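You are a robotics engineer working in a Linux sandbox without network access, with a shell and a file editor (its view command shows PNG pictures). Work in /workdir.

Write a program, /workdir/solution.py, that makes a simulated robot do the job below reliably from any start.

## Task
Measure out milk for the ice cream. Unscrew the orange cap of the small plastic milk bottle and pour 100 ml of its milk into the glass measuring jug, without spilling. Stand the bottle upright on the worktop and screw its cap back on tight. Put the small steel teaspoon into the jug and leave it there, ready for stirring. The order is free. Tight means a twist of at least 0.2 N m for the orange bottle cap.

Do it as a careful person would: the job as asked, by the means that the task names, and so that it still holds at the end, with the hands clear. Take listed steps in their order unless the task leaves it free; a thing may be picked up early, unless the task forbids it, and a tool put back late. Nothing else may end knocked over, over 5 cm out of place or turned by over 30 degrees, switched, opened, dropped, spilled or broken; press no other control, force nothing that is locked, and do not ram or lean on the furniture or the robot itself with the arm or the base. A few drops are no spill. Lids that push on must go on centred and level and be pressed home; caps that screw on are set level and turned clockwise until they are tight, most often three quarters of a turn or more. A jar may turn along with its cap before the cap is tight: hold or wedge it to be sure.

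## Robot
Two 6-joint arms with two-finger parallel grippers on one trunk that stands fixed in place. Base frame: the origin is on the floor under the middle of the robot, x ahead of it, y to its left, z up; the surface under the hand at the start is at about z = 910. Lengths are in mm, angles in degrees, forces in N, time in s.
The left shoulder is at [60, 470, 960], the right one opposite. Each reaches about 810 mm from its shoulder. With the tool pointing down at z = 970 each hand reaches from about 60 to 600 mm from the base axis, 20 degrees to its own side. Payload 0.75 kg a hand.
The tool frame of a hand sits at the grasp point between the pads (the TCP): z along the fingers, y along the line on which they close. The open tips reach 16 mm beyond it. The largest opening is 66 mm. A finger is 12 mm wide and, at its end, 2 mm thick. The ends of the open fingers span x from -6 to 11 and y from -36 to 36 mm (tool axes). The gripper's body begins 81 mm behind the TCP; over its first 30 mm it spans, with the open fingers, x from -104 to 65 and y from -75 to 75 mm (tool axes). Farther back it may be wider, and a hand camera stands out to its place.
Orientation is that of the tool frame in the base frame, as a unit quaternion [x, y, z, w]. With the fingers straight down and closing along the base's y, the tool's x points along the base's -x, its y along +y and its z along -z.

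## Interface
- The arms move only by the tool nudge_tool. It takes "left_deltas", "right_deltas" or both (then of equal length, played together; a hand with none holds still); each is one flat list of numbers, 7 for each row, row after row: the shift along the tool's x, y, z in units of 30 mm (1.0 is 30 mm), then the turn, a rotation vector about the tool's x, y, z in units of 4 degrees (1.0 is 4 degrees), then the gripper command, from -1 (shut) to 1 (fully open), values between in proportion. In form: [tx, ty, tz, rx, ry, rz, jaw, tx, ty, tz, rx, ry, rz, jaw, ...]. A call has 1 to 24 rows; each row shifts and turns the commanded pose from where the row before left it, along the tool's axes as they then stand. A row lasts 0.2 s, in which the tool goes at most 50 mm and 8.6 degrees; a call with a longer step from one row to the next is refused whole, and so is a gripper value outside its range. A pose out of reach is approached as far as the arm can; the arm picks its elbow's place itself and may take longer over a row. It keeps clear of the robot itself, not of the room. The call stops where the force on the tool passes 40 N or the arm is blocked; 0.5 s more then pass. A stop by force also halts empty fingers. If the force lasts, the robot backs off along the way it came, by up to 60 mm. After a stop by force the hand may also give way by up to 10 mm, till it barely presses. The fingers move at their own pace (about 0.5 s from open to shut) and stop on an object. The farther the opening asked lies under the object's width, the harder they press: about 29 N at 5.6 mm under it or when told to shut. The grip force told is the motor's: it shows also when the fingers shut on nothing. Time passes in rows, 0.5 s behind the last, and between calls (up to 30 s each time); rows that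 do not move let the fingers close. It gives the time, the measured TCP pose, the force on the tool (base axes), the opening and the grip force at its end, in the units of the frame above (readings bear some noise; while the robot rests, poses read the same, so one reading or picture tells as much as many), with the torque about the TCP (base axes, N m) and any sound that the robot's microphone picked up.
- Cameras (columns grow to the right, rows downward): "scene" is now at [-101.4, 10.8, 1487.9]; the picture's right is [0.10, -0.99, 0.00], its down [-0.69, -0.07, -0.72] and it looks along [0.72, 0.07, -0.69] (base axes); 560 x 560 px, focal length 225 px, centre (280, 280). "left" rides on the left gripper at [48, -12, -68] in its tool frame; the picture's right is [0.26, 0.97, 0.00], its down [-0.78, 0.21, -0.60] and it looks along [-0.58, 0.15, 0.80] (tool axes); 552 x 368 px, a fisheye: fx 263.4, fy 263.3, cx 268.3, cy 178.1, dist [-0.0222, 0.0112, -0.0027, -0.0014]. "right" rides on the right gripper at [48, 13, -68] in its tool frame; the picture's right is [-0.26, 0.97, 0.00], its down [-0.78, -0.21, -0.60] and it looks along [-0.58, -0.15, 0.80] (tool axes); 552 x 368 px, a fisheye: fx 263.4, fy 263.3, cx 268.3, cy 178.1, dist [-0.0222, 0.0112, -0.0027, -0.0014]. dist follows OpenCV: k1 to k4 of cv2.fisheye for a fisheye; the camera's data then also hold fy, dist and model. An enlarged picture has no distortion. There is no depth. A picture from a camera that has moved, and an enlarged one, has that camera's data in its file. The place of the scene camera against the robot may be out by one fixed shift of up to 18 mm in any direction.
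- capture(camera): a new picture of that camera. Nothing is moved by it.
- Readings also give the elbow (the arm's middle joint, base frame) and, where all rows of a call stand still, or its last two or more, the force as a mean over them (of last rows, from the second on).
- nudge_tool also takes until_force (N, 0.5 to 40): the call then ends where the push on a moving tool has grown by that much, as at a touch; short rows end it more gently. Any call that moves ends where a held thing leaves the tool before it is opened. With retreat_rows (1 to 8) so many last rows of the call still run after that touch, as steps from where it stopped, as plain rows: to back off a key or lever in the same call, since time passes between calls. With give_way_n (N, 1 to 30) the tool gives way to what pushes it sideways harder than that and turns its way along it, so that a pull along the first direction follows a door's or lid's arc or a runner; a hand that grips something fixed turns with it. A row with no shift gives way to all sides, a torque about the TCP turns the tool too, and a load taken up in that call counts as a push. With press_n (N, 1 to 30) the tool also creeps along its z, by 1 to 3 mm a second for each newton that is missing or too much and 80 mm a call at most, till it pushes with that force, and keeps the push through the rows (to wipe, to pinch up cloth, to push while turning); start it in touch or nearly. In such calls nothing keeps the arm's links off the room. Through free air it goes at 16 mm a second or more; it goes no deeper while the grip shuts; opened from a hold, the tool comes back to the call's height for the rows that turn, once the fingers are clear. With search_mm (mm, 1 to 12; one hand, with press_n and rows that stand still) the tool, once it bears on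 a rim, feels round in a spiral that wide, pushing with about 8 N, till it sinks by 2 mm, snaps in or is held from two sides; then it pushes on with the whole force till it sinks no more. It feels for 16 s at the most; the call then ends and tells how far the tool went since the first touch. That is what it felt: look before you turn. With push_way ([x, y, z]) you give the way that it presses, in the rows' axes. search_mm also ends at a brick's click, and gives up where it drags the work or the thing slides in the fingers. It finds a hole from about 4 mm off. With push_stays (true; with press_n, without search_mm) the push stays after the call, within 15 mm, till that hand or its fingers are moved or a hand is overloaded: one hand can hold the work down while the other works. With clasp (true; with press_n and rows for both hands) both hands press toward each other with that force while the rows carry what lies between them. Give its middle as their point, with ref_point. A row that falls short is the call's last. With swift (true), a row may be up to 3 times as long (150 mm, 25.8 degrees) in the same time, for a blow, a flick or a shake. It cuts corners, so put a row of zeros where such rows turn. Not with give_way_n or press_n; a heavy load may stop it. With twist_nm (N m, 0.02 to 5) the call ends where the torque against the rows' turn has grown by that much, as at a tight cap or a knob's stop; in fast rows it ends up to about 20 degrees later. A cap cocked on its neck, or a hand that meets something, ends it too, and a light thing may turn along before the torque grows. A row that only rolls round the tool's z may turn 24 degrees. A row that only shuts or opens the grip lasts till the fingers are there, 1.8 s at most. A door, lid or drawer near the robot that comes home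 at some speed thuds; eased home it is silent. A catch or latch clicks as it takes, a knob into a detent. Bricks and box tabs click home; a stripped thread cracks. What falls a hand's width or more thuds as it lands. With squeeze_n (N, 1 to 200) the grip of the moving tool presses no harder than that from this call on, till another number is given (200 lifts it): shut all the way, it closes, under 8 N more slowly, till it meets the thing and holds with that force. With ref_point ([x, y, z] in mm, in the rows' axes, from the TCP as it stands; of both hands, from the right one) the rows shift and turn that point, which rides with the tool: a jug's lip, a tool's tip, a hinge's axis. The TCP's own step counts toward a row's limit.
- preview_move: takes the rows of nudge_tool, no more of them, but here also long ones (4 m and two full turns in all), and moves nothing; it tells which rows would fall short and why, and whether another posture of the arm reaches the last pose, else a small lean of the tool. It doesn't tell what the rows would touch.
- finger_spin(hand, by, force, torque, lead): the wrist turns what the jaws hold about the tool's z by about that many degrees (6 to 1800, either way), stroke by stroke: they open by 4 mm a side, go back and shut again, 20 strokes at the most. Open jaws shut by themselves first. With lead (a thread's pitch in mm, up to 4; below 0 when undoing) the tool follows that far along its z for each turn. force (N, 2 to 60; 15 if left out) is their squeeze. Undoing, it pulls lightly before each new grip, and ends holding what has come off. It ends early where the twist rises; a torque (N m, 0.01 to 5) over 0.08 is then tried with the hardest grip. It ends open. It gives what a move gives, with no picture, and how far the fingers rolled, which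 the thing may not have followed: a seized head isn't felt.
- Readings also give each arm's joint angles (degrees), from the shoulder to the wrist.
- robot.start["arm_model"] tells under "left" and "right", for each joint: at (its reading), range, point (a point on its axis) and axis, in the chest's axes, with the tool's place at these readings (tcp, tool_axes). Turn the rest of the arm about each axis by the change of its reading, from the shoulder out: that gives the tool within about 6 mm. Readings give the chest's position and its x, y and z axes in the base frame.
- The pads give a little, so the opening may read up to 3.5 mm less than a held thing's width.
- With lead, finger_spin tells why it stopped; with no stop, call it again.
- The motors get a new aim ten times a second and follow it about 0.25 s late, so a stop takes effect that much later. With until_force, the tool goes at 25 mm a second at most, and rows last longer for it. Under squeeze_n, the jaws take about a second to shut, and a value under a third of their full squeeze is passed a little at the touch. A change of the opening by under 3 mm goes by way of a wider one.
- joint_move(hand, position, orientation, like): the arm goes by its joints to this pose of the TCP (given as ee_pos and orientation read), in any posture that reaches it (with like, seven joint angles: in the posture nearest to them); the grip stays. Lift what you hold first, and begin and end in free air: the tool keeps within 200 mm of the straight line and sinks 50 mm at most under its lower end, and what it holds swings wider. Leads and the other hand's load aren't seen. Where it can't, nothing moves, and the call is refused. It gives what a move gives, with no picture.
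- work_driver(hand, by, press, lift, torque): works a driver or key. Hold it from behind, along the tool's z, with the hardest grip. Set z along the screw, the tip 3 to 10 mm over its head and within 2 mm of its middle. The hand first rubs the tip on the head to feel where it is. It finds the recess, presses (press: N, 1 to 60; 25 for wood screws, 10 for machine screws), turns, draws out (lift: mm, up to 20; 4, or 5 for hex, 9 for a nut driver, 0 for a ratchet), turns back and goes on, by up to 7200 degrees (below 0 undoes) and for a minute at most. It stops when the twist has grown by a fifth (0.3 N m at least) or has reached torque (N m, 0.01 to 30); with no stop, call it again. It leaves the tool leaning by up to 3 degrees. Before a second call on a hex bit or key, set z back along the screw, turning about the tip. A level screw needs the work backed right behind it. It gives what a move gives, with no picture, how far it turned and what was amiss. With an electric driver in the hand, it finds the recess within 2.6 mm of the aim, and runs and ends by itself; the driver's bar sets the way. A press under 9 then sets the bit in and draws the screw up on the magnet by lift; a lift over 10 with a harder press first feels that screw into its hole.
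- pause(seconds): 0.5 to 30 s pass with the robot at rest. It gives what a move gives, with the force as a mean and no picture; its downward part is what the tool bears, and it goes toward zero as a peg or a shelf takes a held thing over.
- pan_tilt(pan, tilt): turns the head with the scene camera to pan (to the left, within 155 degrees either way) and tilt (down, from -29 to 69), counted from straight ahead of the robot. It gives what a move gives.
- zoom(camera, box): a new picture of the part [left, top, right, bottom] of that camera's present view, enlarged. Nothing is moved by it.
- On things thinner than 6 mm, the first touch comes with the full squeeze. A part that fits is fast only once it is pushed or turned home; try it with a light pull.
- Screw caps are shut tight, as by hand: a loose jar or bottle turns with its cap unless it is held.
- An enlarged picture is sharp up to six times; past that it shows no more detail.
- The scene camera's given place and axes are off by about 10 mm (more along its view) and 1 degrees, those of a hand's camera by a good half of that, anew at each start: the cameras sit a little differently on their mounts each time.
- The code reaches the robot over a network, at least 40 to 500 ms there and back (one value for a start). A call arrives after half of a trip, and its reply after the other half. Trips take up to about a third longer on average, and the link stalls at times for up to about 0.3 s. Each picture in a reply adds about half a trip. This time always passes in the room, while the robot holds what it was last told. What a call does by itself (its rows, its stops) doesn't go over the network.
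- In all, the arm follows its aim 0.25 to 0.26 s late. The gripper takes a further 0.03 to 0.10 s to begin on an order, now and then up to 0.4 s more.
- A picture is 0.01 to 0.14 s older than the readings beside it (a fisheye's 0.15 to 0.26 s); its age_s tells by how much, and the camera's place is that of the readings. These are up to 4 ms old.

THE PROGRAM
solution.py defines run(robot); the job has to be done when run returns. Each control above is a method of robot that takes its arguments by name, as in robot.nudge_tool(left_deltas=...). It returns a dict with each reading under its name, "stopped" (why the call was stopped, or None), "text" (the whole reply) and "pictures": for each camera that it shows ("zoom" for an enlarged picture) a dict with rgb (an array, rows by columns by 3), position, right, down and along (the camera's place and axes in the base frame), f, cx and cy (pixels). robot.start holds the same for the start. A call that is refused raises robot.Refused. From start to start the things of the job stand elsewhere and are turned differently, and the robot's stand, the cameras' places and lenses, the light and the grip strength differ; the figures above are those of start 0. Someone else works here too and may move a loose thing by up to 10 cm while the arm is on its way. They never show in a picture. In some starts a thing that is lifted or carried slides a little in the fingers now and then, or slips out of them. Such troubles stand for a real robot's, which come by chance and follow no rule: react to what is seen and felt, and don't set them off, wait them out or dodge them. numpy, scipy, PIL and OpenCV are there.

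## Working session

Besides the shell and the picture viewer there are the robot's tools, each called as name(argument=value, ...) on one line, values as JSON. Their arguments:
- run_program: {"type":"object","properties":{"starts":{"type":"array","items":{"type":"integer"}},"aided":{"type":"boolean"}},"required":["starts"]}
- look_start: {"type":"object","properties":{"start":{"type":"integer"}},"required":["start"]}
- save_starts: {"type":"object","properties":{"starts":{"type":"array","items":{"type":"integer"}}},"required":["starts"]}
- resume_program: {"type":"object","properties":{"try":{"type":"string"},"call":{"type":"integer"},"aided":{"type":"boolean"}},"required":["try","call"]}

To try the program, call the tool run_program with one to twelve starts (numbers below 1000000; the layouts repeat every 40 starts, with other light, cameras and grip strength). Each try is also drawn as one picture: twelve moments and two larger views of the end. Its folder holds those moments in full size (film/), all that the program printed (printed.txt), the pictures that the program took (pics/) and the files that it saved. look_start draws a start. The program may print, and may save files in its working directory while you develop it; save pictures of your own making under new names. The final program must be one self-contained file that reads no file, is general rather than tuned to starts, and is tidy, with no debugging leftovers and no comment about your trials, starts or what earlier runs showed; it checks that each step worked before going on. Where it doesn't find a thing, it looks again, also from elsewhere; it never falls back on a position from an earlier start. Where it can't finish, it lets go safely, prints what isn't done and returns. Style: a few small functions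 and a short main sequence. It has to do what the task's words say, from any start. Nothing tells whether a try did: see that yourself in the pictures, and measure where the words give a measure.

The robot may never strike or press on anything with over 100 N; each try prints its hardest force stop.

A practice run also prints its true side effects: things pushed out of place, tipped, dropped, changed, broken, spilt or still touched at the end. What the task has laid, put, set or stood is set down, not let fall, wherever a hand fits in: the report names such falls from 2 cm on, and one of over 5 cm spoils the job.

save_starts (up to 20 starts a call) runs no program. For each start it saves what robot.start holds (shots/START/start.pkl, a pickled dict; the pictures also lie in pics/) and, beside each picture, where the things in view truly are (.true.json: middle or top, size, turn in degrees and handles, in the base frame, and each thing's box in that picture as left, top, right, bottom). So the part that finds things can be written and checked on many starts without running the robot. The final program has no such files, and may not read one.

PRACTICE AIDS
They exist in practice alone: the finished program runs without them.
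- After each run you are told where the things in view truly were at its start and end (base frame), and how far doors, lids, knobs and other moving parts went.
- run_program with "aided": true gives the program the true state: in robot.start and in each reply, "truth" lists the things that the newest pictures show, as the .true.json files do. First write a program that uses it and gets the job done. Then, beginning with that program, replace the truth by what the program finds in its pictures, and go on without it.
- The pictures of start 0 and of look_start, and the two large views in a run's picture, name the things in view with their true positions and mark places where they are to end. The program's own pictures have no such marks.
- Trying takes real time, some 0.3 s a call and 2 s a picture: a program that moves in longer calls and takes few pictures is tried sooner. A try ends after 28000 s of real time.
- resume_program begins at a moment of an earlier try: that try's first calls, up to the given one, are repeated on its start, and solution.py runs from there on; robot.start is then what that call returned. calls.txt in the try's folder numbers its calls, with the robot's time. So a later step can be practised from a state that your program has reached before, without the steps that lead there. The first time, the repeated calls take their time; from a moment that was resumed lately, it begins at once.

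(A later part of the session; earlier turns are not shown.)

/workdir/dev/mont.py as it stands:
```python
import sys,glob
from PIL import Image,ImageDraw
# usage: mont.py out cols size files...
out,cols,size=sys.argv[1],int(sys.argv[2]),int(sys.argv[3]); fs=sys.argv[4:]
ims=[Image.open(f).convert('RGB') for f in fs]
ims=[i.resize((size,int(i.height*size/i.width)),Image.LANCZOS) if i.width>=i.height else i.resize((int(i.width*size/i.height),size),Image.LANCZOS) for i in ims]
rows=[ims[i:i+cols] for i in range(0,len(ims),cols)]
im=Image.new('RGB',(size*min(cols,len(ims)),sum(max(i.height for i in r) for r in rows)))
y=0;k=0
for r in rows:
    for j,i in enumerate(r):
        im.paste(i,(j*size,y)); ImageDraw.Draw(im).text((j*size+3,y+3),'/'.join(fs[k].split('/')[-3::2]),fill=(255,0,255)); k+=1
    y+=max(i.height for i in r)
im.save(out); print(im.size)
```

run_program(starts=[3012,160,188,177,196,11041,179,4015], aided=true)

```text
start 3012: the program ran to its end; ended at 563 s after 312 calls; force stops 0; side effects: none; picture: runs/066_start3012/film.png
truly, at the start (base frame, mm): small milk bottle middle [478.0, -71.0, 1000.0], turned -77.0 degrees; glass measuring jug middle [618.0, 130.0, 968.0], turned -67.0 degrees; quartz worktop top [630.0, 60.0, 910.0], turned -90.0 degrees; teaspoon middle [409.0, 276.0, 917.0], turned -43.0 degrees; steel pot middle [661.0, 566.0, 1000.0], turned -64.0 degrees; black pot trivet middle [620.0, 650.0, 919.0], turned -90.0 degrees; top right drawer unit drawer middle [472.0, -606.0, 779.0], slid to 0.0 (shut 0.0, open 475.0); orange bottle cap middle [478.0, -71.0, 1085.0], turned -77.0 degrees
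truly, at the end (base frame, mm): small milk bottle middle [373.0, -139.0, 1000.0], turned -68.0 degrees; glass measuring jug middle [618.0, 130.0, 968.0], turned -68.0 degrees; quartz worktop top [630.0, 60.0, 910.0], turned -90.0 degrees; teaspoon middle [633.0, 109.0, 958.0], turned 170.0 degrees; orange bottle cap middle [373.0, -139.0, 1085.0], turned -16.0 degrees; steel pot middle [661.0, 566.0, 1000.0], turned -64.0 degrees; top right drawer unit drawer middle [472.0, -606.0, 779.0], slid to 0.0 (shut 0.0, open 475.0)
truly, parts that move: top right drawer unit drawer slides from 0 (shut) to 475 (open) mm: 0 at the start, 0 to 0 on the way, 0 at the end; left base cupboard door turns from 0 (shut) to 108 (open) degrees: 0 at the start, 0 to 0 on the way, 0 at the end
  202 shift [ -0.  -24.6  -0. ] 491 465
  392 milk [0, 0, 0, 0, 0, 0, 51, 76, 91, 103, 102] 79.4
The jug holds 102 ml.
  540 tight [-0.27, 0.24, 0.04]
All done.

start 160: the program ran to its end; ended at 544 s after 297 calls; force stops 0; side effects: none; picture: runs/066_start160/film.png
truly, at the start (base frame, mm): small milk bottle middle [647.0, -234.0, 1000.0], turned -5.0 degrees; glass measuring jug middle [625.0, 109.0, 968.0], turned -84.0 degrees; quartz worktop top [630.0, -40.0, 910.0], turned -90.0 degrees; teaspoon middle [464.0, 175.0, 917.0], turned -118.0 degrees; steel pot middle [661.0, 466.0, 1000.0], turned -64.0 degrees; orange bottle cap middle [647.0, -234.0, 1085.0], turned -5.0 degrees; top left drawer unit drawer middle [472.0, 622.0, 779.0], slid to 0.0 (shut 0.0, open 475.0)
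truly, at the end (base frame, mm): small milk bottle middle [384.0, -147.0, 1000.0], turned 20.0 degrees; glass measuring jug middle [625.0, 109.0, 968.0], turned -84.0 degrees; quartz worktop top [630.0, -40.0, 910.0], turned -90.0 degrees; teaspoon middle [630.0, 80.0, 957.0], turned 121.0 degrees; orange bottle cap middle [384.0, -147.0, 1085.0], turned 67.0 degrees; steel pot middle [661.0, 466.0, 1000.0], turned -64.0 degrees
truly, parts that move: top left drawer unit drawer slides from 0 (shut) to 475 (open) mm: 0 at the start, 0 to 0 on the way, 0 at the end
  206 shift [ -0.  -14.9  -0. ] 513 468
  382 milk [0, 0, 0, 0, 0, 15, 59, 81, 97, 96] 78.5
The jug holds 96 ml.
Trying again, as the bottle's neck was not seen.
  521 tight [-0.32, 0.22, 0.53]
All done.

start 188: the program ran to its end; ended at 540 s after 327 calls; force stops 0; side effects: none; picture: runs/066_start188/film.png
truly, at the start (base frame, mm): small milk bottle middle [600.0, -181.0, 1000.0], turned 178.0 degrees; glass measuring jug middle [607.0, 9.0, 968.0], turned -93.0 degrees; quartz worktop top [630.0, -140.0, 910.0], turned -90.0 degrees; teaspoon middle [367.0, -157.0, 917.0], turned -14.0 degrees; steel pot middle [661.0, 366.0, 1000.0], turned -64.0 degrees; top left drawer unit drawer middle [472.0, 522.0, 779.0], slid to 0.0 (shut 0.0, open 475.0); orange bottle cap middle [600.0, -181.0, 1085.0], turned 178.0 degrees; short wooden spoon middle [610.0, 612.0, 918.0], turned 0.0 degrees
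truly, at the end (base frame, mm): small milk bottle middle [369.0, 142.0, 1000.0], turned -148.0 degrees; glass measuring jug middle [607.0, 9.0, 968.0], turned -92.0 degrees; quartz worktop top [630.0, -140.0, 910.0], turned -90.0 degrees; teaspoon middle [610.0, -12.0, 958.0], turned -128.0 degrees; orange bottle cap middle [369.0, 142.0, 1085.0], turned -96.0 degrees; steel pot middle [661.0, 366.0, 1000.0], turned -64.0 degrees; black pot trivet middle [620.0, 450.0, 919.0], turned -90.0 degrees; top left drawer unit drawer middle [472.0, 522.0, 779.0], slid to 0.0 (shut 0.0, open 475.0); short wooden spoon middle [610.0, 612.0, 918.0], turned 0.0 degrees
truly, parts that move: top left drawer unit drawer slides from 0 (shut) to 475 (open) mm: 0 at the start, 0 to 0 on the way, 0 at the end; kitchen scale tare button slides from 0 (shut) to 2 (open) mm: -0 at the start, -0 to -0 on the way, -0 at the end
  187 shift [ 0.  21.3  0. ] 493 460
  352 milk [0, 0, 0, 0, 0, 16, 60, 87, 99, 99] 78.2
The jug holds 99 ml.
  515 tight [-0.1, -0.36, 0.05]
All done.

start 177: the program ran to its end; ended at 604 s after 346 calls; force stops 0; side effects: none; picture: runs/066_start177/film.png
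truly, at the start (base frame, mm): small milk bottle middle [598.0, -88.0, 1000.0], turned -168.0 degrees; glass measuring jug middle [591.0, 78.0, 968.0], turned 78.0 degrees; quartz worktop top [630.0, -40.0, 910.0], turned -90.0 degrees; teaspoon middle [410.0, 107.0, 917.0], turned -82.0 degrees; steel pot middle [661.0, 466.0, 1000.0], turned -64.0 degrees; top left drawer unit drawer middle [472.0, 622.0, 779.0], slid to 0.0 (shut 0.0, open 475.0)
truly, at the end (base frame, mm): small milk bottle middle [362.0, -146.0, 1000.0], turned -150.0 degrees; glass measuring jug middle [591.0, 78.0, 968.0], turned 78.0 degrees; quartz worktop top [630.0, -40.0, 910.0], turned -90.0 degrees; teaspoon middle [600.0, 97.0, 957.0], turned 126.0 degrees; orange bottle cap middle [362.0, -146.0, 1085.0], turned -107.0 degrees; steel pot middle [661.0, 466.0, 1000.0], turned -64.0 degrees
truly, parts that move: top left drawer unit drawer slides from 0 (shut) to 475 (open) mm: 0 at the start, 0 to 0 on the way, 0 at the end; left base cupboard door turns from 0 (shut) to 108 (open) degrees: 0 at the start, 0 to 0 on the way, 0 at the end; kitchen scale tare button slides from 0 (shut) to 2 (open) mm: -0 at the start, -0 to -0 on the way, -0 at the end
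  191 shift [ -0.  -16.3  -0. ] 506 464
Trying again, as the bottle slid in the fingers.
  431 milk [0, 0, 0, 0, 0, 0, 23, 52, 77, 94, 98, 96] 79.1
The jug holds 96 ml.
  582 tight [0.19, -0.09, 0.65]
All done.

start 196: the program ran to its end; ended at 600 s after 324 calls; force stops 0; side effects: none; picture: runs/066_start196/film.png
truly, at the start (base frame, mm): small milk bottle middle [503.0, -107.0, 1000.0], turned -14.0 degrees; glass measuring jug middle [564.0, 50.0, 968.0], turned 12.0 degrees; quartz worktop top [630.0, -40.0, 910.0], turned -90.0 degrees; teaspoon middle [309.0, 18.0, 917.0], turned -128.0 degrees; steel pot middle [661.0, 466.0, 1000.0], turned -64.0 degrees; orange bottle cap middle [503.0, -107.0, 1085.0], turned -14.0 degrees; top left drawer unit drawer middle [472.0, 622.0, 779.0], slid to 0.0 (shut 0.0, open 475.0)
truly, at the end (base frame, mm): small milk bottle middle [371.0, -138.0, 1000.0], turned -5.0 degrees; glass measuring jug middle [564.0, 50.0, 968.0], turned 12.0 degrees; quartz worktop top [630.0, -40.0, 910.0], turned -90.0 degrees; teaspoon middle [593.0, 51.0, 957.0], turned 121.0 degrees; orange bottle cap middle [371.0, -138.0, 1085.0], turned 42.0 degrees; steel pot middle [661.0, 466.0, 1000.0], turned -64.0 degrees
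truly, parts that move: top left drawer unit drawer slides from 0 (shut) to 475 (open) mm: 0 at the start, 0 to 0 on the way, 0 at the end; left base cupboard door turns from 0 (shut) to 108 (open) degrees: 0 at the start, 0 to 0 on the way, 0 at the end
  222 shift [ -0.  -19.6  -0. ] 497 461
  416 milk [0, 0, 0, 0, 0, 0, 45, 81, 95, 106, 105] 79.2
The jug holds 105 ml.
  577 tight [0.22, -0.38, 0.61]
All done.

start 11041: the program ran to its end; ended at 638 s after 344 calls; force stops 0; side effects: none; picture: runs/066_start11041/film.png
truly, at the start (base frame, mm): small milk bottle middle [538.0, -357.0, 1000.0], turned 29.0 degrees; glass measuring jug middle [589.0, -43.0, 968.0], turned -93.0 degrees; teaspoon middle [406.0, 71.0, 917.0], turned 154.0 degrees; orange bottle cap middle [538.0, -357.0, 1085.0], turned 29.0 degrees; steel pot middle [661.0, 416.0, 1000.0], turned -64.0 degrees; black pot trivet middle [620.0, 500.0, 919.0], turned -90.0 degrees; top left drawer unit drawer middle [472.0, 572.0, 779.0], slid to 0.0 (shut 0.0, open 475.0); short wooden spoon middle [610.0, 662.0, 918.0], turned 0.0 degrees
truly, at the end (base frame, mm): small milk bottle middle [355.0, 142.0, 1000.0], turned 51.0 degrees; glass measuring jug middle [589.0, -43.0, 968.0], turned -93.0 degrees; quartz worktop top [630.0, -90.0, 910.0], turned -90.0 degrees; teaspoon middle [594.0, -65.0, 957.0], turned -160.0 degrees; orange bottle cap middle [355.0, 142.0, 1085.0], turned 97.0 degrees; steel pot middle [661.0, 416.0, 1000.0], turned -64.0 degrees; black pot trivet middle [620.0, 500.0, 919.0], turned -90.0 degrees; top left drawer unit drawer middle [472.0, 572.0, 779.0], slid to 0.0 (shut 0.0, open 475.0)
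truly, parts that move: top left drawer unit drawer slides from 0 (shut) to 475 (open) mm: 0 at the start, 0 to 0 on the way, 0 at the end; left base cupboard door turns from 0 (shut) to 108 (open) degrees: 0 at the start, 0 to 0 on the way, 0 at the end; kitchen scale tare button slides from 0 (shut) to 2 (open) mm: -0 at the start, -0 to -0 on the way, -0 at the end
  273 shift [0. 0. 0.] 525 441
  466 milk [0, 0, 0, 0, 0, 25, 59, 94, 94, 101, 101] 78.0
The jug holds 101 ml.
  612 tight [0.5, 0.49, 0.46]
All done.

start 179: the program ran to its end; ended at 532 s after 300 calls; force stops 0; side effects: none; picture: runs/066_start179/film.png
truly, at the start (base frame, mm): small milk bottle middle [413.0, -32.0, 1000.0], turned -83.0 degrees; glass measuring jug middle [590.0, 223.0, 968.0], turned -97.0 degrees; quartz worktop top [630.0, 60.0, 910.0], turned -90.0 degrees; teaspoon middle [408.0, 136.0, 917.0], turned 69.0 degrees; steel pot middle [661.0, 566.0, 1000.0], turned -64.0 degrees; black pot trivet middle [620.0, 650.0, 919.0], turned -90.0 degrees; top right drawer unit drawer middle [472.0, -606.0, 779.0], slid to 0.0 (shut 0.0, open 475.0)
truly, at the end (base frame, mm): small milk bottle middle [365.0, -146.0, 1000.0], turned -84.0 degrees; glass measuring jug middle [590.0, 223.0, 968.0], turned -97.0 degrees; quartz worktop top [630.0, 60.0, 910.0], turned -90.0 degrees; teaspoon middle [589.0, 193.0, 957.0], turned 130.0 degrees; orange bottle cap middle [365.0, -146.0, 1085.0], turned -37.0 degrees; steel pot middle [661.0, 566.0, 1000.0], turned -64.0 degrees; top right drawer unit drawer middle [472.0, -606.0, 779.0], slid to 0.0 (shut 0.0, open 475.0); black pot trivet middle [620.0, 650.0, 919.0], turned -90.0 degrees
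truly, parts that move: top right drawer unit drawer slides from 0 (shut) to 475 (open) mm: 0 at the start, 0 to 0 on the way, 0 at the end
  198 shift [-0.  -9.3 -0. ] 509 452
  386 milk [0, 0, 0, 0, 0, 24, 62, 82, 92, 103, 102] 78.5
The jug holds 102 ml.
  510 tight [0.07, 0.05, 0.66]
All done.

start 4015: the program ran to its end; ended at 205 s after 130 calls; force stops 0; side effects: none; picture: runs/066_start4015/film.png
truly, at the start (base frame, mm): small milk bottle middle [630.0, -294.0, 1000.0], turned -89.0 degrees; glass measuring jug middle [606.0, -120.0, 968.0], turned -111.0 degrees; quartz worktop top [680.0, -190.0, 910.0], turned -90.0 degrees; teaspoon middle [414.0, 29.0, 917.0], turned -163.0 degrees; orange bottle cap middle [630.0, -294.0, 1085.0], turned -89.0 degrees; kitchen scale tare button middle [574.0, 630.0, 929.0], slid to -0.0 (shut 0.0, open 2.0); steel pot middle [711.0, 316.0, 1000.0], turned -64.0 degrees; top left drawer unit drawer middle [522.0, 472.0, 779.0], slid to 0.0 (shut 0.0, open 475.0); black pot trivet middle [670.0, 400.0, 919.0], turned -90.0 degrees
truly, at the end (base frame, mm): small milk bottle middle [630.0, -294.0, 1000.0], turned -89.0 degrees; glass measuring jug middle [606.0, -120.0, 968.0], turned -111.0 degrees; quartz worktop top [680.0, -190.0, 910.0], turned -90.0 degrees; teaspoon middle [411.0, 74.0, 917.0], turned 28.0 degrees; orange bottle cap middle [630.0, -294.0, 1085.0], turned -89.0 degrees; steel pot middle [711.0, 316.0, 1000.0], turned -64.0 degrees; top left drawer unit drawer middle [522.0, 472.0, 779.0], slid to 0.0 (shut 0.0, open 475.0)
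truly, parts that move: kitchen scale tare button slides from 0 (shut) to 2 (open) mm: -0 at the start, -0 to -0 on the way, -0 at the end; top left drawer unit drawer slides from 0 (shut) to 475 (open) mm: 0 at the start, 0 to 0 on the way, 0 at the end; left base cupboard door turns from 0 (shut) to 108 (open) degrees: 0 at the start, 0 to 0 on the way, 0 at the end
Trying again, as the teaspoon was not in the fingers.
Trying again, as the teaspoon was not in the fingers.
Trying again, as the jug was not found.
Giving up, as the jug was not found.
Giving up, as the jug was not found.
Not done: put the teaspoon into the jug; pour the milk; screw the cap back on.
```

View /workdir/runs/066_start4015/film.png

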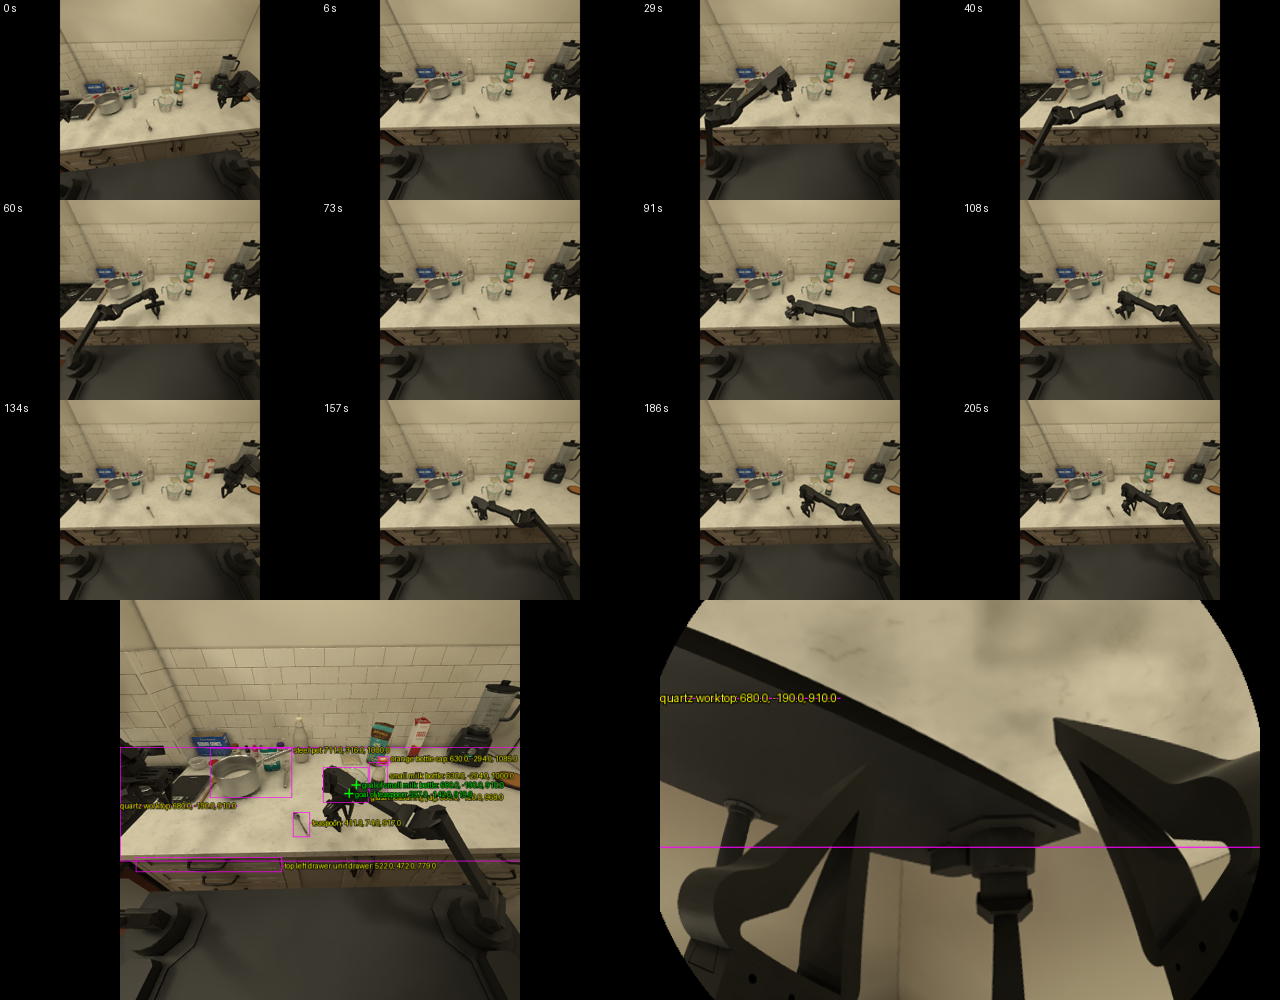

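```bash
cd /workdir; grep -v "slack" runs/066_start4015/log.txt | cut -c1-190 | sed 's/  */ /g'
```

```text
 5.7#5 find jug 0.77 [ 600.1 -132.3 892.5] r[ -0.3 -0.4 -110. ] ng jug:[606.0, -120.0, 968.0],-111.0,0
 5.7#8 find jug 0.75 [ 600. -128.1 910.1] r[ 0. 0. -110.] ng jug:[606.0, -120.0, 968.0],-111.0,0
 5.7#11 find bottle 0.77 [ 638.9 -280.5 909.8] r[-0.1 -0.5 0.1] bottle:[630.0, -294.0, 1000.0],-89.0,0
 5.7#14 find teaspoon 0.78 [475.1 61.2 915.2] r[ 0.6 0.3 -161.6] aspoon:[414.0, 29.0, 917.0],-163.0,0
 5.7#15 find jug 0.76 [ 600.1 -128.1 910. ] r[ 0. -0. -109.9] ng jug:[606.0, -120.0, 968.0],-111.0,0
 23.1#16 l p=[ 437.1 50.9 1150.9] dp=[ 0.1 -1.6 -1. ] dR=[ 0.5 -0.4 -0.2] q=[48 28 38 -1 85 0] F=[-11.1, 12.1, -7.6] M=[0.23, 0.23, -0.04] w=66.2
 23.1#17 find jug 0.6 [ 583.5 -138.4 902.1] r[ -5.9 1.1 -113.7] ng jug:[606.0, -120.0, 968.0],-111.0,0
 23.1#18 find jug 0.75 [ 600.1 -128.1 910.1] r[ 0. 0. -109.9] ng jug:[606.0, -120.0, 968.0],-111.0,0
 29.1#19 l p=[ 394.7 112.8 1144.3] dp=[ 2.9 -0.6 -4. ] dR=[ 0.7 -0.3 0.5] q=[ 56 28 37 -21 108 -112] F=[1.1, -0.4, 3.1] M=[-0.24, -0.11, -0.12] w=66.2
 31.1#20 l p=[ 432.1 50.3 1021.7] dp=[-2.5 1.1 -2.4] dR=[ 0.4 0.6 -0.1] q=[ 56 41 38 -19 95 -106] F=[-14.8, 22.4, -7.9] M=[0.31, 0.14, 0.1] w=66.2
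 31.1#21 find teaspoon 0.82 [492.2 66.1 910. ] r[ 0. 0.1 -160.8] aspoon:[414.0, 29.0, 917.0],-163.0,0
 34.2#22 l p=[446.1 52. 968.4] dp=[-0.3 1.9 -1. ] dR=[-0.2 0.3 0. ] q=[ 55 41 48 -19 85 -102] F=[-0.4, -2.6, 5.6] M=[0.21, 0.19, 0.05] w=66.2
 34.2#23 find teaspoon 0.76 [493.2 65.5 911.2] r[ -0.2 0. -160.7] aspoon:[414.0, 29.0, 917.0],-163.0,0
 37.5#24 l p=[457.5 51.8 939. ] dp=[ 0.7 -1. 0.4] dR=[-0.3 0.3 0.2] q=[ 54 43 50 -19 81 -102] F=[-1.2, 0.2, 4.6] M=[0.21, 0.22, 0.06] w=26.0
 38.3#25 l p=[457.4 52. 931. ] dp=[ 0.6 -0.8 -2.6] dR=[-0.3 0.3 0.1] q=[ 54 43 51 -19 80 -101] F=[1.6, -2.6, 5.8] M=[0.21, 0.26, 0.07] w=26.0
 39.1#26 l p=[457.7 51.8 928.9] dp=[ 0.8 -1. 0.3] dR=[-0.2 -0. -0. ] q=[ 54 43 52 -19 79 -101] F=[6.6, -14.0, 15.8] M=[0.52, 0.26, 0.11] w=26.5
 39.9#27 l p=[457.6 51.8 928.8] dp=[ 0.8 -1. 5.2] dR=[-0.2 -0.2 -0. ] q=[ 54 43 52 -19 79 -101] F=[5.2, -14.0, 15.9] M=[0.53, 0.25, 0.18] w=26.6
 40.7#28 l p=[457.7 51.7 928.9] dp=[ 0.9 -1.1 10.3] dR=[-0.6 -0.6 -0.2] q=[ 54 43 53 -20 78 -100] F=[1.9, -5.9, 18.2] M=[0.35, 0.13, 0.05] w=27.3
 41.6#29 l touch True [ 0.6 -0.7 4.5]
 42.4#30 l p=[457.4 52. 929.1] dp=[-0.3 0.3 0.2] dR=[0. 0.2 0.3] q=[ 54 43 53 -19 79 -100] F=[-16.1, 20.5, 0.1] M=[-0.13, -0.18, -0.1] w=26.5
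 43.7#31 l grip -1 6.8
 45.5#32 l p=[458.1 53.5 965.9] dp=[-0.1 1.1 -3.2] dR=[ 0.2 0.2 -0.1] q=[ 54 43 46 -19 85 -103] F=[0.8, -2.2, -7.5] M=[-0.2, -0.26, -0.1] w=6.8
 48.2#33 l p=[ 409.1 121.6 1145.8] dp=[ 1.8 -1.3 -1.2] dR=[ 0.1 -0.2 -0.2] q=[ 54 27 38 -20 107 -113] F=[16.7, -21.7, 12.6] M=[-0.28, -0.16, -0.13] w=6.8
 55.8#35 l p=[ 304.4 105.5 1143.6] dp=[-0.9 -0.6 2.6] dR=[ 0.1 -0.4 -0.2] q=[ 47 28 36 30 124 82] F=[-7.2, 5.9, -4.7] M=[-0.03, -0.11, 0.05] w=6.8
 58.6#36 l p=[374.2 35.5 953.4] dp=[0.7 0.7 1. ] dR=[ 0.1 0.2 -0.1] q=[ 46 49 36 27 105 72] F=[-19.2, 19.2, -4.1] M=[0.19, 0.27, -0.12] w=6.8
 60.0#37 l p=[378.5 31.7 939.5] dp=[ 2.2 -0.2 2.6] dR=[-0.5 -0.6 0.3] q=[ 46 50 38 26 102 71] F=[-0.3, -0.3, 4.1] M=[0.14, 0.27, -0.11] w=6.8
 61.0#38 l p=[378.8 31.6 932.5] dp=[1.1 1.1 0.5] dR=[-0.1 -0.3 0.1] q=[ 46 50 38 26 102 71] F=[-18.7, 18.3, -3.6] M=[-0.16, -0.18, 0.18] w=6.8
 61.9#39 l p=[380.4 30.5 930.9] dp=[2.8 0. 3.9] dR=[-0.3 -0.7 0.1] q=[ 46 51 38 26 101 71] F=[20.9, -21.2, 1.3] M=[0.14, 0.3, -0.11] w=6.8
 62.9#40 l p=[381.5 28.9 929.9] dp=[ 2.5 -0.1 7.7] dR=[-1.1 -0.9 0.1] q=[ 46 51 38 26 100 70] F=[-11.3, 12.7, 6.4] M=[0.37, 0.13, -0.11] w=6.8
 63.9#41 l p=[382.2 28. 930.1] dp=[ 1.8 0.4 12.8] dR=[-1.1 -0.6 0.1] q=[ 46 51 37 27 101 70] F=[-18.9, 21.2, 6.1] M=[-0.16, -0.12, 0.12] w=6.8
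 64.9#42 l touch True [-14.7 19. 5.4]
 66.3#43 l grip -0.2 26.2
 67.5#44 l p=[384.1 49.6 965.4] dp=[2.5 0.9 2.7] dR=[-0.5 -0.5 0.3] q=[ 44 47 38 26 105 71] F=[22.2, -23.6, 2.6] M=[-0.22, -0.19, 0.15] w=26.2
 69.9#45 l p=[ 313.6 118.8 1144.4] dp=[ 2.4 0.5 -1. ] dR=[0.1 0.1 0.5] q=[ 44 27 38 30 124 80] F=[19.4, -18.1, 12.1] M=[-0.15, -0.21, 0.16] w=65.9
 73.4#46 l p=[ 299.8 468.3 1156.3] dp=[-0.2 -1.7 -3.7] dR=[-0.5 -0. -0.2] q=[ 0 -20 92 4 109 2] F=[10.7, -1.4, 10.0] M=[-0.08, 0.32, -0.03] w=65.9
 73.4#47 find jug 0.76 [ 600.1 -128.2 910. ] r[ -0. -0. -110.] ng jug:[606.0, -120.0, 968.0],-111.0,0
 73.4#48 find bottle 0.76 [ 639.2 -280.6 909.6] r[-0.1 -0.5 0.1] bottle:[630.0, -294.0, 1000.0],-89.0,0
 73.4#49 find teaspoon 0.81 [328.6 11.5 911.9] r[ 0.3 -0.6 19.5] aspoon:[397.0, 25.0, 917.0],19.0,5
 73.4#50 find jug 0.76 [ 600. -128.1 910.1] r[ 0. 0. -109.9] ng jug:[606.0, -120.0, 968.0],-111.0,0
 73.4#50 jug floor change 0.0
 79.2#51 r p=[ 439.4 -229.8 1159.2] dp=[-0.2 -0. -0.8] dR=[-0.7 -0.1 -0.1] q=[33 0 76 -1 74 0] F=[-11.0, -8.9, -9.5] M=[-0.14, 0.34, 0.03] w=66.0
 79.2#52 find jug 0.65 [ 585. -142.7 898.9] r[ -2.9 2.6 -111.3] ng jug:[606.0, -120.0, 968.0],-111.0,0
 79.2#53 find jug 0.75 [ 600.2 -128.1 910. ] r[ 0. -0. -109.9] ng jug:[606.0, -120.0, 968.0],-111.0,0
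 83.1#54 r p=[ 297.2 -66.1 1149.8] dp=[0.3 1.2 0.5] dR=[-0.2 -0.1 0. ] q=[ 62 26 36 -4 114 41] F=[-9.6, -21.3, -17.3] M=[0.34, -0.08, 0.12] w=66.0
 85.1#55 r p=[ 324.1 -11.2 1021.1] dp=[-3.5 -1.3 -1. ] dR=[-0. 0.2 0.3] q=[62 33 51 -4 93 43] F=[2.1, 4.6, 7.4] M=[-0.34, 0.06, 0.01] w=66.0
 85.1#56 find teaspoon 0.89 [341.1 -1.5 911. ] r[ 0.1 -0.3 18.9] aspoon:[397.0, 25.0, 917.0],19.0,5
 88.0#57 r p=[349.2 -0.5 967.4] dp=[ 2.2 -0.9 0.2] dR=[ 0. 0.1 -0.2] q=[ 62 32 63 -10 75 47] F=[11.2, 20.6, 2.8] M=[-0.18, 0.24, -0.02] w=66.0
 88.0#58 find teaspoon 0.66 [361.3 36.4 910.9] r[ 0. -0.5 29.4] aspoon:[411.0, 74.0, 917.0],28.0,1
 91.1#59 r p=[358.6 32.5 956.9] dp=[-1.4 -3.3 -6.1] dR=[-1. 0.5 -0.2] q=[ 64 35 62 -14 66 40] F=[-9.8, -20.5, -2.1] M=[-0.25, 0.26, -0.14] w=66.0
 91.1#60 find teaspoon 0.63 [383.5 51.4 903.1] r[-0.1 0.1 26.8] aspoon:[411.0, 74.0, 917.0],28.0,0
 94.0#61 r p=[384.2 47.1 952.8] dp=[-0.5 -0.4 -2.3] dR=[-0. 0.1 -0. ] q=[ 61 40 54 -10 67 31] F=[-12.8, -22.7, -5.0] M=[0.04, -0.1, -0.01] w=66.0
 94.0#62 find teaspoon 0.58 [482.8 91.9 916.4] r[ 0.2 0.1 -158.4] aspoon:[411.0, 74.0, 917.0],28.0,0
 104.2#64 r p=[346.9 -61.1 933.8] dp=[3.7 1.2 4.1] dR=[ 0.9 -0.8 -0.4] q=[ 51 51 37 12 114 -154] F=[-12.4, -17.5, 0.1] M=[0.48, -0.25, -0.18] w=26.0
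 106.7#65 r p=[345.7 -62.5 933.9] dp=[ 2.5 -0.2 8.8] dR=[ 0.8 -1. 0.1] q=[ 51 50 38 11 114 -154] F=[22.2, 26.5, 7.1] M=[-0.14, 0.19, 0.03] w=26.0
 107.5#66 r touch True [-112.7 -145.8 9.3]
 108.3#67 r p=[346.2 -62.8 934.1] dp=[ 0.5 -0.3 0.2] dR=[-0.1 -0.3 0.2] q=[ 51 50 38 11 114 -154] F=[8.1, 10.1, -3.0] M=[0.29, -0.1, -0.1] w=26.0
 109.6#68 r grip -1 0.0
 111.2#69 r p=[337.6 -72.9 974.9] dp=[-0.5 -0.5 1.7] dR=[-0.2 -0. -0.2] q=[ 52 46 38 11 118 -153] F=[19.8, 24.1, 3.3] M=[0.2, -0.31, -0.08] w=0.0
 116.3#70 r p=[342.5 -62.6 933.5] dp=[-0.7 -0.3 3.7] dR=[0.4 0.2 0.5] q=[ 52 51 38 12 115 -154] F=[-17.9, -23.5, 2.1] M=[0.12, -0.31, -0.07] w=0.0
 118.8#71 r p=[342.4 -62.6 933.3] dp=[-0.8 -0.3 8.3] dR=[ 0.6 -0.1 0.3] q=[ 52 50 39 12 114 -154] F=[18.1, 21.2, 8.8] M=[-0.32, 0.21, 0.07] w=0.0
 121.3#72 r p=[342.6 -62.7 933.4] dp=[-1.9 -1.9 13. ] dR=[ 0.6 -0. 0.2] q=[ 51 50 38 12 114 -154] F=[-17.1, -21.4, 14.0] M=[0.19, -0.35, -0.15] w=0.0
 122.1#73 r touch True [-116.3 -146. 8.8]
 123.4#74 r grip -0.2 24.9
 126.2#75 r p=[342.7 -72.1 948.8] dp=[-0.3 -1.1 -5.4] dR=[-1.1 0.4 0.3] q=[ 51 50 37 11 118 -154] F=[-21.0, -24.5, -5.7] M=[0.28, -0.15, -0.09] w=25.7
 126.2#75 PRINT Trying again, as the teaspoon was not in the fingers.
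 128.9#76 r p=[ 303.3 -107.9 1130.9] dp=[ 0.4 1.3 -2.9] dR=[-0.3 0.1 0.5] q=[ 51 28 37 15 125 -149] F=[12.4, 13.9, 8.7] M=[-0.33, 0.11, 0.06] w=66.2
 136.1#78 r p=[ 302.1 -466.4 1155.1] dp=[ 2.1 3.6 -4.9] dR=[0.6 0.1 0.4] q=[ 0 -19 92 2 109 1] F=[10.8, 0.7, 11.5] M=[0.14, 0.33, 0.07] w=66.2
 136.1#79 find jug 0.75 [ 600. -128.1 910.1] r[ -0. 0. -110.] ng jug:[606.0, -120.0, 968.0],-111.0,0
 136.1#80 find bottle 0.77 [ 639.4 -280.6 909.4] r[-0.1 -0.5 0.2] bottle:[630.0, -294.0, 1000.0],-89.0,0
 136.1#81 find teaspoon 0.8 [347.3 50. 912.1] r[ 0.1 -0.4 29.6] aspoon:[411.0, 74.0, 917.0],28.0,0
 136.1#82 find jug 0.76 [ 600.1 -128.1 910.1] r[ 0. -0. -109.9] ng jug:[606.0, -120.0, 968.0],-111.0,0
 136.1#82 jug floor change 0.0
 143.8#83 r p=[ 309.2 -13.7 1153.1] dp=[-0.4 -0.1 -2.1] dR=[-0.7 -0.2 0.1] q=[ 67 26 38 -13 98 34] F=[-9.1, -19.8, -12.8] M=[-0.19, 0.18, 0.07] w=66.2
 146.0#84 r p=[ 319.4 13.9 1010.5] dp=[-1.9 0.4 2.6] dR=[0.1 0.1 0.1] q=[ 67 25 68 -14 70 41] F=[0.2, 4.4, 6.6] M=[-0.26, 0.22, 0.0] w=66.2
 146.0#85 find teaspoon 0.84 [362.1 36.4 910.4] r[ 0. -0.5 29.2] aspoon:[411.0, 74.0, 917.0],28.0,0
 149.0#86 r p=[363.6 32.7 958.8] dp=[ 2.7 -3.1 -3.6] dR=[-0.2 0.1 -0.4] q=[ 63 35 62 -13 66 40] F=[-10.0, -19.3, -3.3] M=[-0.39, 0.08, -0.11] w=66.2
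 149.0#87 find teaspoon 0.64 [486.2 110.6 896.3] r[ -0.3 -0.1 -148.1] aspoon:[411.0, 74.0, 917.0],28.0,0
 159.0#89 TEXT ['right hand out of reach, approached as far as the arm can: row 8 (row 8: joint 6 at its end (1 is at the shoulder); short by 7.0 mm and 3.0 degrees)']
 159.0#89 r p=[342. -69.2 933.8] dp=[ 1.2 -6.9 4.6] dR=[ 1.7 1.4 28.2] q=[ 55 51 36 1 118 175] F=[-2.0, -1.6, -6.0] M=[0.26, -0.27, 0.04] w=26.1
 161.8#90 r p=[341.6 -69.7 948.6] dp=[ 0.8 -7.4 24.1] dR=[ 5. 0.2 29.3] q=[ 55 47 40 3 115 174] F=[18.2, 27.3, 3.2] M=[0.03, -0.17, -0.05] w=26.1
 163.2#91 r touch True [-115.9 -176.2 47.1]
 164.0#92 r p=[348.5 -79.2 971.8] dp=[ 7. -9.5 23.2] dR=[ 4.8 0.4 29.4] q=[ 56 41 47 -4 110 144] F=[17.2, 26.1, 5.1] M=[-0.24, 0.16, -0.07] w=26.1
 165.4#93 r grip -1 0.3
 167.4#94 r p=[ 368.8 -90.6 1032.5] dp=[21.5 -9.6 20.6] dR=[ 5. 1.9 28.2] q=[ 54 37 41 -7 113 112] F=[-1.6, -0.9, -9.3] M=[0.33, -0.13, 0.02] w=0.3
 173.1#95 r p=[343.4 -67.7 954.6] dp=[ 2.6 -5.4 25.4] dR=[ 5.4 1.9 27.9] q=[ 54 50 34 4 119 175] F=[-18.5, -24.9, -6.5] M=[0.24, -0.24, 0.0] w=0.3
 175.9#96 r p=[342.5 -67.4 933.4] dp=[ 1.7 -5.1 9. ] dR=[ 4.8 3.3 27.6] q=[ 54 51 36 5 117 175] F=[20.1, 28.1, 4.9] M=[-0.32, 0.04, -0.03] w=0.3
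 178.7#97 r p=[343.2 -66.5 933.5] dp=[ 1.2 -5.8 13.6] dR=[ 4.8 2.9 27.9] q=[ 54 51 36 5 117 175] F=[2.1, 1.9, 12.0] M=[-0.26, 0.28, 0.03] w=0.3
 180.0#98 r touch True [-117.7 -165.4 8.3]
 181.8#99 r grip -0.2 24.9
 185.1#100 r p=[353.2 -83.6 977.7] dp=[ 12.9 -13.2 24.3] dR=[ 5.7 4.2 28. ] q=[ 52 51 28 5 126 172] F=[-11.7, -13.3, -4.8] M=[0.22, -0.28, -0.02] w=25.7
 185.1#100 PRINT Trying again, as the teaspoon was not in the fingers.
 186.2#101 TEXT ['right hand out of reach, approached as far as the arm can: row 2 (row 2: joint 5 at its end (1 is at the shoulder); short by 24.0 mm and 1.0 degrees)']
 186.2#101 r p=[346.4 -91.1 987.8] dp=[ 46.3 19.8 -145.1] dR=[-5.9 10.8 32.2] q=[ 51 48 32 7 126 171] F=[20.1, 26.6, 4.5] M=[0.19, -0.31, -0.1] w=66.0
 187.4#102 TEXT ['right hand out of reach, approached as far as the arm can: row 2 (row 2: joint 5, 6 at its end (1 is at the shoulder); short by 12.0 mm and 7.0 degrees)']
 188.1#103 TEXT ['right hand out of reach, approached as far as the arm can: row 1 (row 1: joint 5, 6 at its end (1 is at the shoulder); short by 11.0 mm and 7.0 degrees)']
 188.1#103 r p=[355.2 -98.6 989.5] dp=[ 55.2 371.4 -170.5] dR=[ -29.7 -4.8 -120.5] q=[ 49 47 34 7 125 175] F=[21.9, 26.8, 6.7] M=[-0.2, 0.29, 0.05] w=66.0
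 188.1#104 find jug 0.36 [ 604.5 -129.2 907.3] r[ 0.3 -0.2 -109.5] ng jug:[606.0, -120.0, 968.0],-111.0,0
 188.1#107 find jug 0.34 [ 563.9 -120. 932.8] r[ 0.9 1.1 104.8] ng jug:[606.0, -120.0, 968.0],-111.0,0
 191.2#108 r p=[355.2 -98.9 989.8] dp=[ 55.2 371.1 -170.2] dR=[ -29.7 -4.9 -120.6] q=[ 49 47 34 7 125 175] F=[18.7, 23.0, 4.5] M=[-0.17, 0.24, 0.07] w=66.0
 191.2#111 find jug 0.34 [ 554.5 -119.1 938.6] r[ 1.1 2.6 178.7] ng jug:[606.0, -120.0, 968.0],-111.0,0
 191.2#111 PRINT Trying again, as the jug was not found.
 193.7#112 r p=[355.3 -99. 990.4] dp=[ 55.3 371. -169.6] dR=[ -29.6 -4.9 -120.5] q=[ 49 47 34 7 125 175] F=[17.5, 20.2, 4.5] M=[-0.14, 0.13, 0.03] w=66.0
 193.7#113 find jug 0.38 [ 596.2 -127.3 912.5] r[ -0.2 -0.2 -109.8] ng jug:[606.0, -120.0, 968.0],-111.0,0
 193.7#116 find jug 0.35 [ 574.3 -123.5 926.1] r[ -0.9 1.4 173.3] ng jug:[606.0, -120.0, 968.0],-111.0,0
 196.8#117 r p=[355.4 -99.2 990.9] dp=[ 55.4 370.8 -169.1] dR=[ -29.6 -4.9 -120.6] q=[ 49 47 34 7 125 175] F=[13.0, 16.2, 2.1] M=[-0.14, 0.18, 0.04] w=66.0
 196.8#120 find jug 0.34 [ 591.2 -126.4 915.7] r[ -1.8 0.1 175.7] ng jug:[606.0, -120.0, 968.0],-111.0,0
 196.8#120 PRINT Giving up, as the jug was not found.
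 199.3#121 r p=[355.6 -99.5 991.3] dp=[ 55.6 370.5 -168.7] dR=[ -29.4 -4.7 -120.7] q=[ 49 47 34 7 125 175] F=[12.7, 14.8, 1.9] M=[-0.11, 0.16, 0.08] w=66.0
 199.3#122 find jug 0.36 [ 596.9 -127. 912.1] r[ -0.7 0.8 -110.8] ng jug:[606.0, -120.0, 968.0],-111.0,0
 199.3#125 find jug 0.35 [ 571.6 -122.6 927.9] r[ -0.1 0.8 178.5] ng jug:[606.0, -120.0, 968.0],-111.0,0
 202.6#126 r p=[355.5 -99.6 991.6] dp=[ 55.5 370.4 -168.4] dR=[ -29.4 -4.7 -120.7] q=[ 49 47 34 7 125 175] F=[10.7, 13.9, 0.8] M=[-0.09, 0.06, 0.03] w=66.0
 202.6#129 find jug 0.35 [ 572.5 -122.6 927.2] r[ 0.2 -0. 179.3] ng jug:[606.0, -120.0, 968.0],-111.0,0
 202.6#129 PRINT Giving up, as the jug was not found.
 205.0#130 r p=[355.5 -99.7 992. ] dp=[ 55.5 370.3 -168. ] dR=[ -29.3 -4.7 -120.6] q=[ 49 47 34 7 125 175] F=[9.3, 12.1, 2.0] M=[-0.06, 0.11, 0.08] w=66.0
 205.0#130 PRINT Not done: put the teaspoon into the jug; pour the milk; screw the cap back on.
```

```bash
cd /workdir; d=runs/066_start4015; python3 dev/mont.py /tmp/m.png 2 800 $d/f056_teaspoon.jpg $d/f058_teaspoon.jpg $d/f060_teaspoon.jpg $d/f062_teaspoon.jpg $d/f085_teaspoon.jpg $d/f087_teaspoon.jpg; cat dev/lib.py | head -60
```

```text
(1600, 1599)
import glob,json,pickle,os,sys
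for _f in sorted(glob.glob('/workdir/src/[a-c]_*.py')): exec(open(_f).read())
np.set_printoptions(precision=2,suppress=True,linewidth=200)
def load(f):
    p=json.load(open(f.replace('.png','.json'))); p['rgb']=cv2.imread(f)[...,::-1].copy(); return p
def draw(v,shape,p,size=400,zoom=2):
    im=cv2.resize(v.rgb,None,fx=zoom,fy=zoom,interpolation=cv2.INTER_CUBIC)
    if p is None: return cv2.resize(im,(size,size))
    U=np.concatenate([v.project(p@e.points) for e in shape(p.inv@v.camera.p)])*zoom
    for u in U: cv2.circle(im,tuple(np.clip(u,-9999,9999).astype(int)),1,(255,0,255),-1)
    U=np.clip(U,0,im.shape[1::-1]); c=(U.max(0)+U.min(0))/2; h=int(np.ptp(U,axis=0).max()*1.15)+10
    return cv2.resize(cv2.getRectSubPix(im,(h,h),tuple(map(float,c))),(size,size),interpolation=cv2.INTER_AREA)
def sheet(ims,cols,name='/tmp/a.png'):
    ims=list(ims)+[ims[0]*0]*(-len(ims)%cols); cv2.imwrite(name,np.vstack([np.hstack(ims[i:i+cols]) for i in range(0,len(ims),cols)])[...,::-1])
def true_pose(t):
    n=t['name']; return standing(t['centre'],t['yaw']).moved([24 if 'jug' in n else -70 if 'spoon' in n else 0,0,0])
NAMES={'teaspoon':SPOON,'glass measuring jug':JUG,'small milk bottle':BOTTLE}
def picfile(run,call):
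    calls=[int(l.split()[0]) for l in open(f'{run}/calls.txt') if l.split()[-1] in('capture','zoom')]
    pics=sorted(f for f in glob.glob(f'{run}/pics/*.png') if not os.path.basename(f).startswith('000'))
    return pics[-len(calls):][max(i for i,c in enumerate(calls) if c<=call)] if len(pics)>=len(calls) else None
def overlay(f):
    """fNNN_x.pkl -> (View with the program's camera, fitted pose)"""
    run=os.path.dirname(f); call=int(os.path.basename(f)[1:4]); p,R,q=pickle.load(open(f,'rb'))
    return View(load(picfile(run,call)),Pose(p,R)), q and Pose(*q)
def plot(xs,curves,size=(700,420),lo=-1,hi=1):
    im=np.full((size[1],size[0],3),255,np.uint8); cols=[(0,0,0),(200,0,0),(0,150,0),(0,0,220),(200,140,0),(160,0,160),(0,160,160),(120,120,120)]
    px=lambda x:(np.asarray(x)-xs[0])/(xs[-1]-xs[0])*size[0]; py=lambda y:(hi-np.asarray(y))/(hi-lo)*size[1]
    for x in range(int(xs[0])+1,int(xs[-1])+1,2): cv2.line(im,(int(px(x)),0),(int(px(x)),size[1]),(225,225,225)); cv2.putText(im,str(x),(int(px(x)),size[1]-4),0,.4,(0,0,0))
    cv2.line(im,(0,int(py(0))),(size[0],int(py(0))),(150,150,150))
    for k,c in enumerate(curves): cv2.polylines(im,[np.int32(np.c_[px(xs),py(c)])],False,cols[k%8],1,cv2.LINE_AA)
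    return im
```

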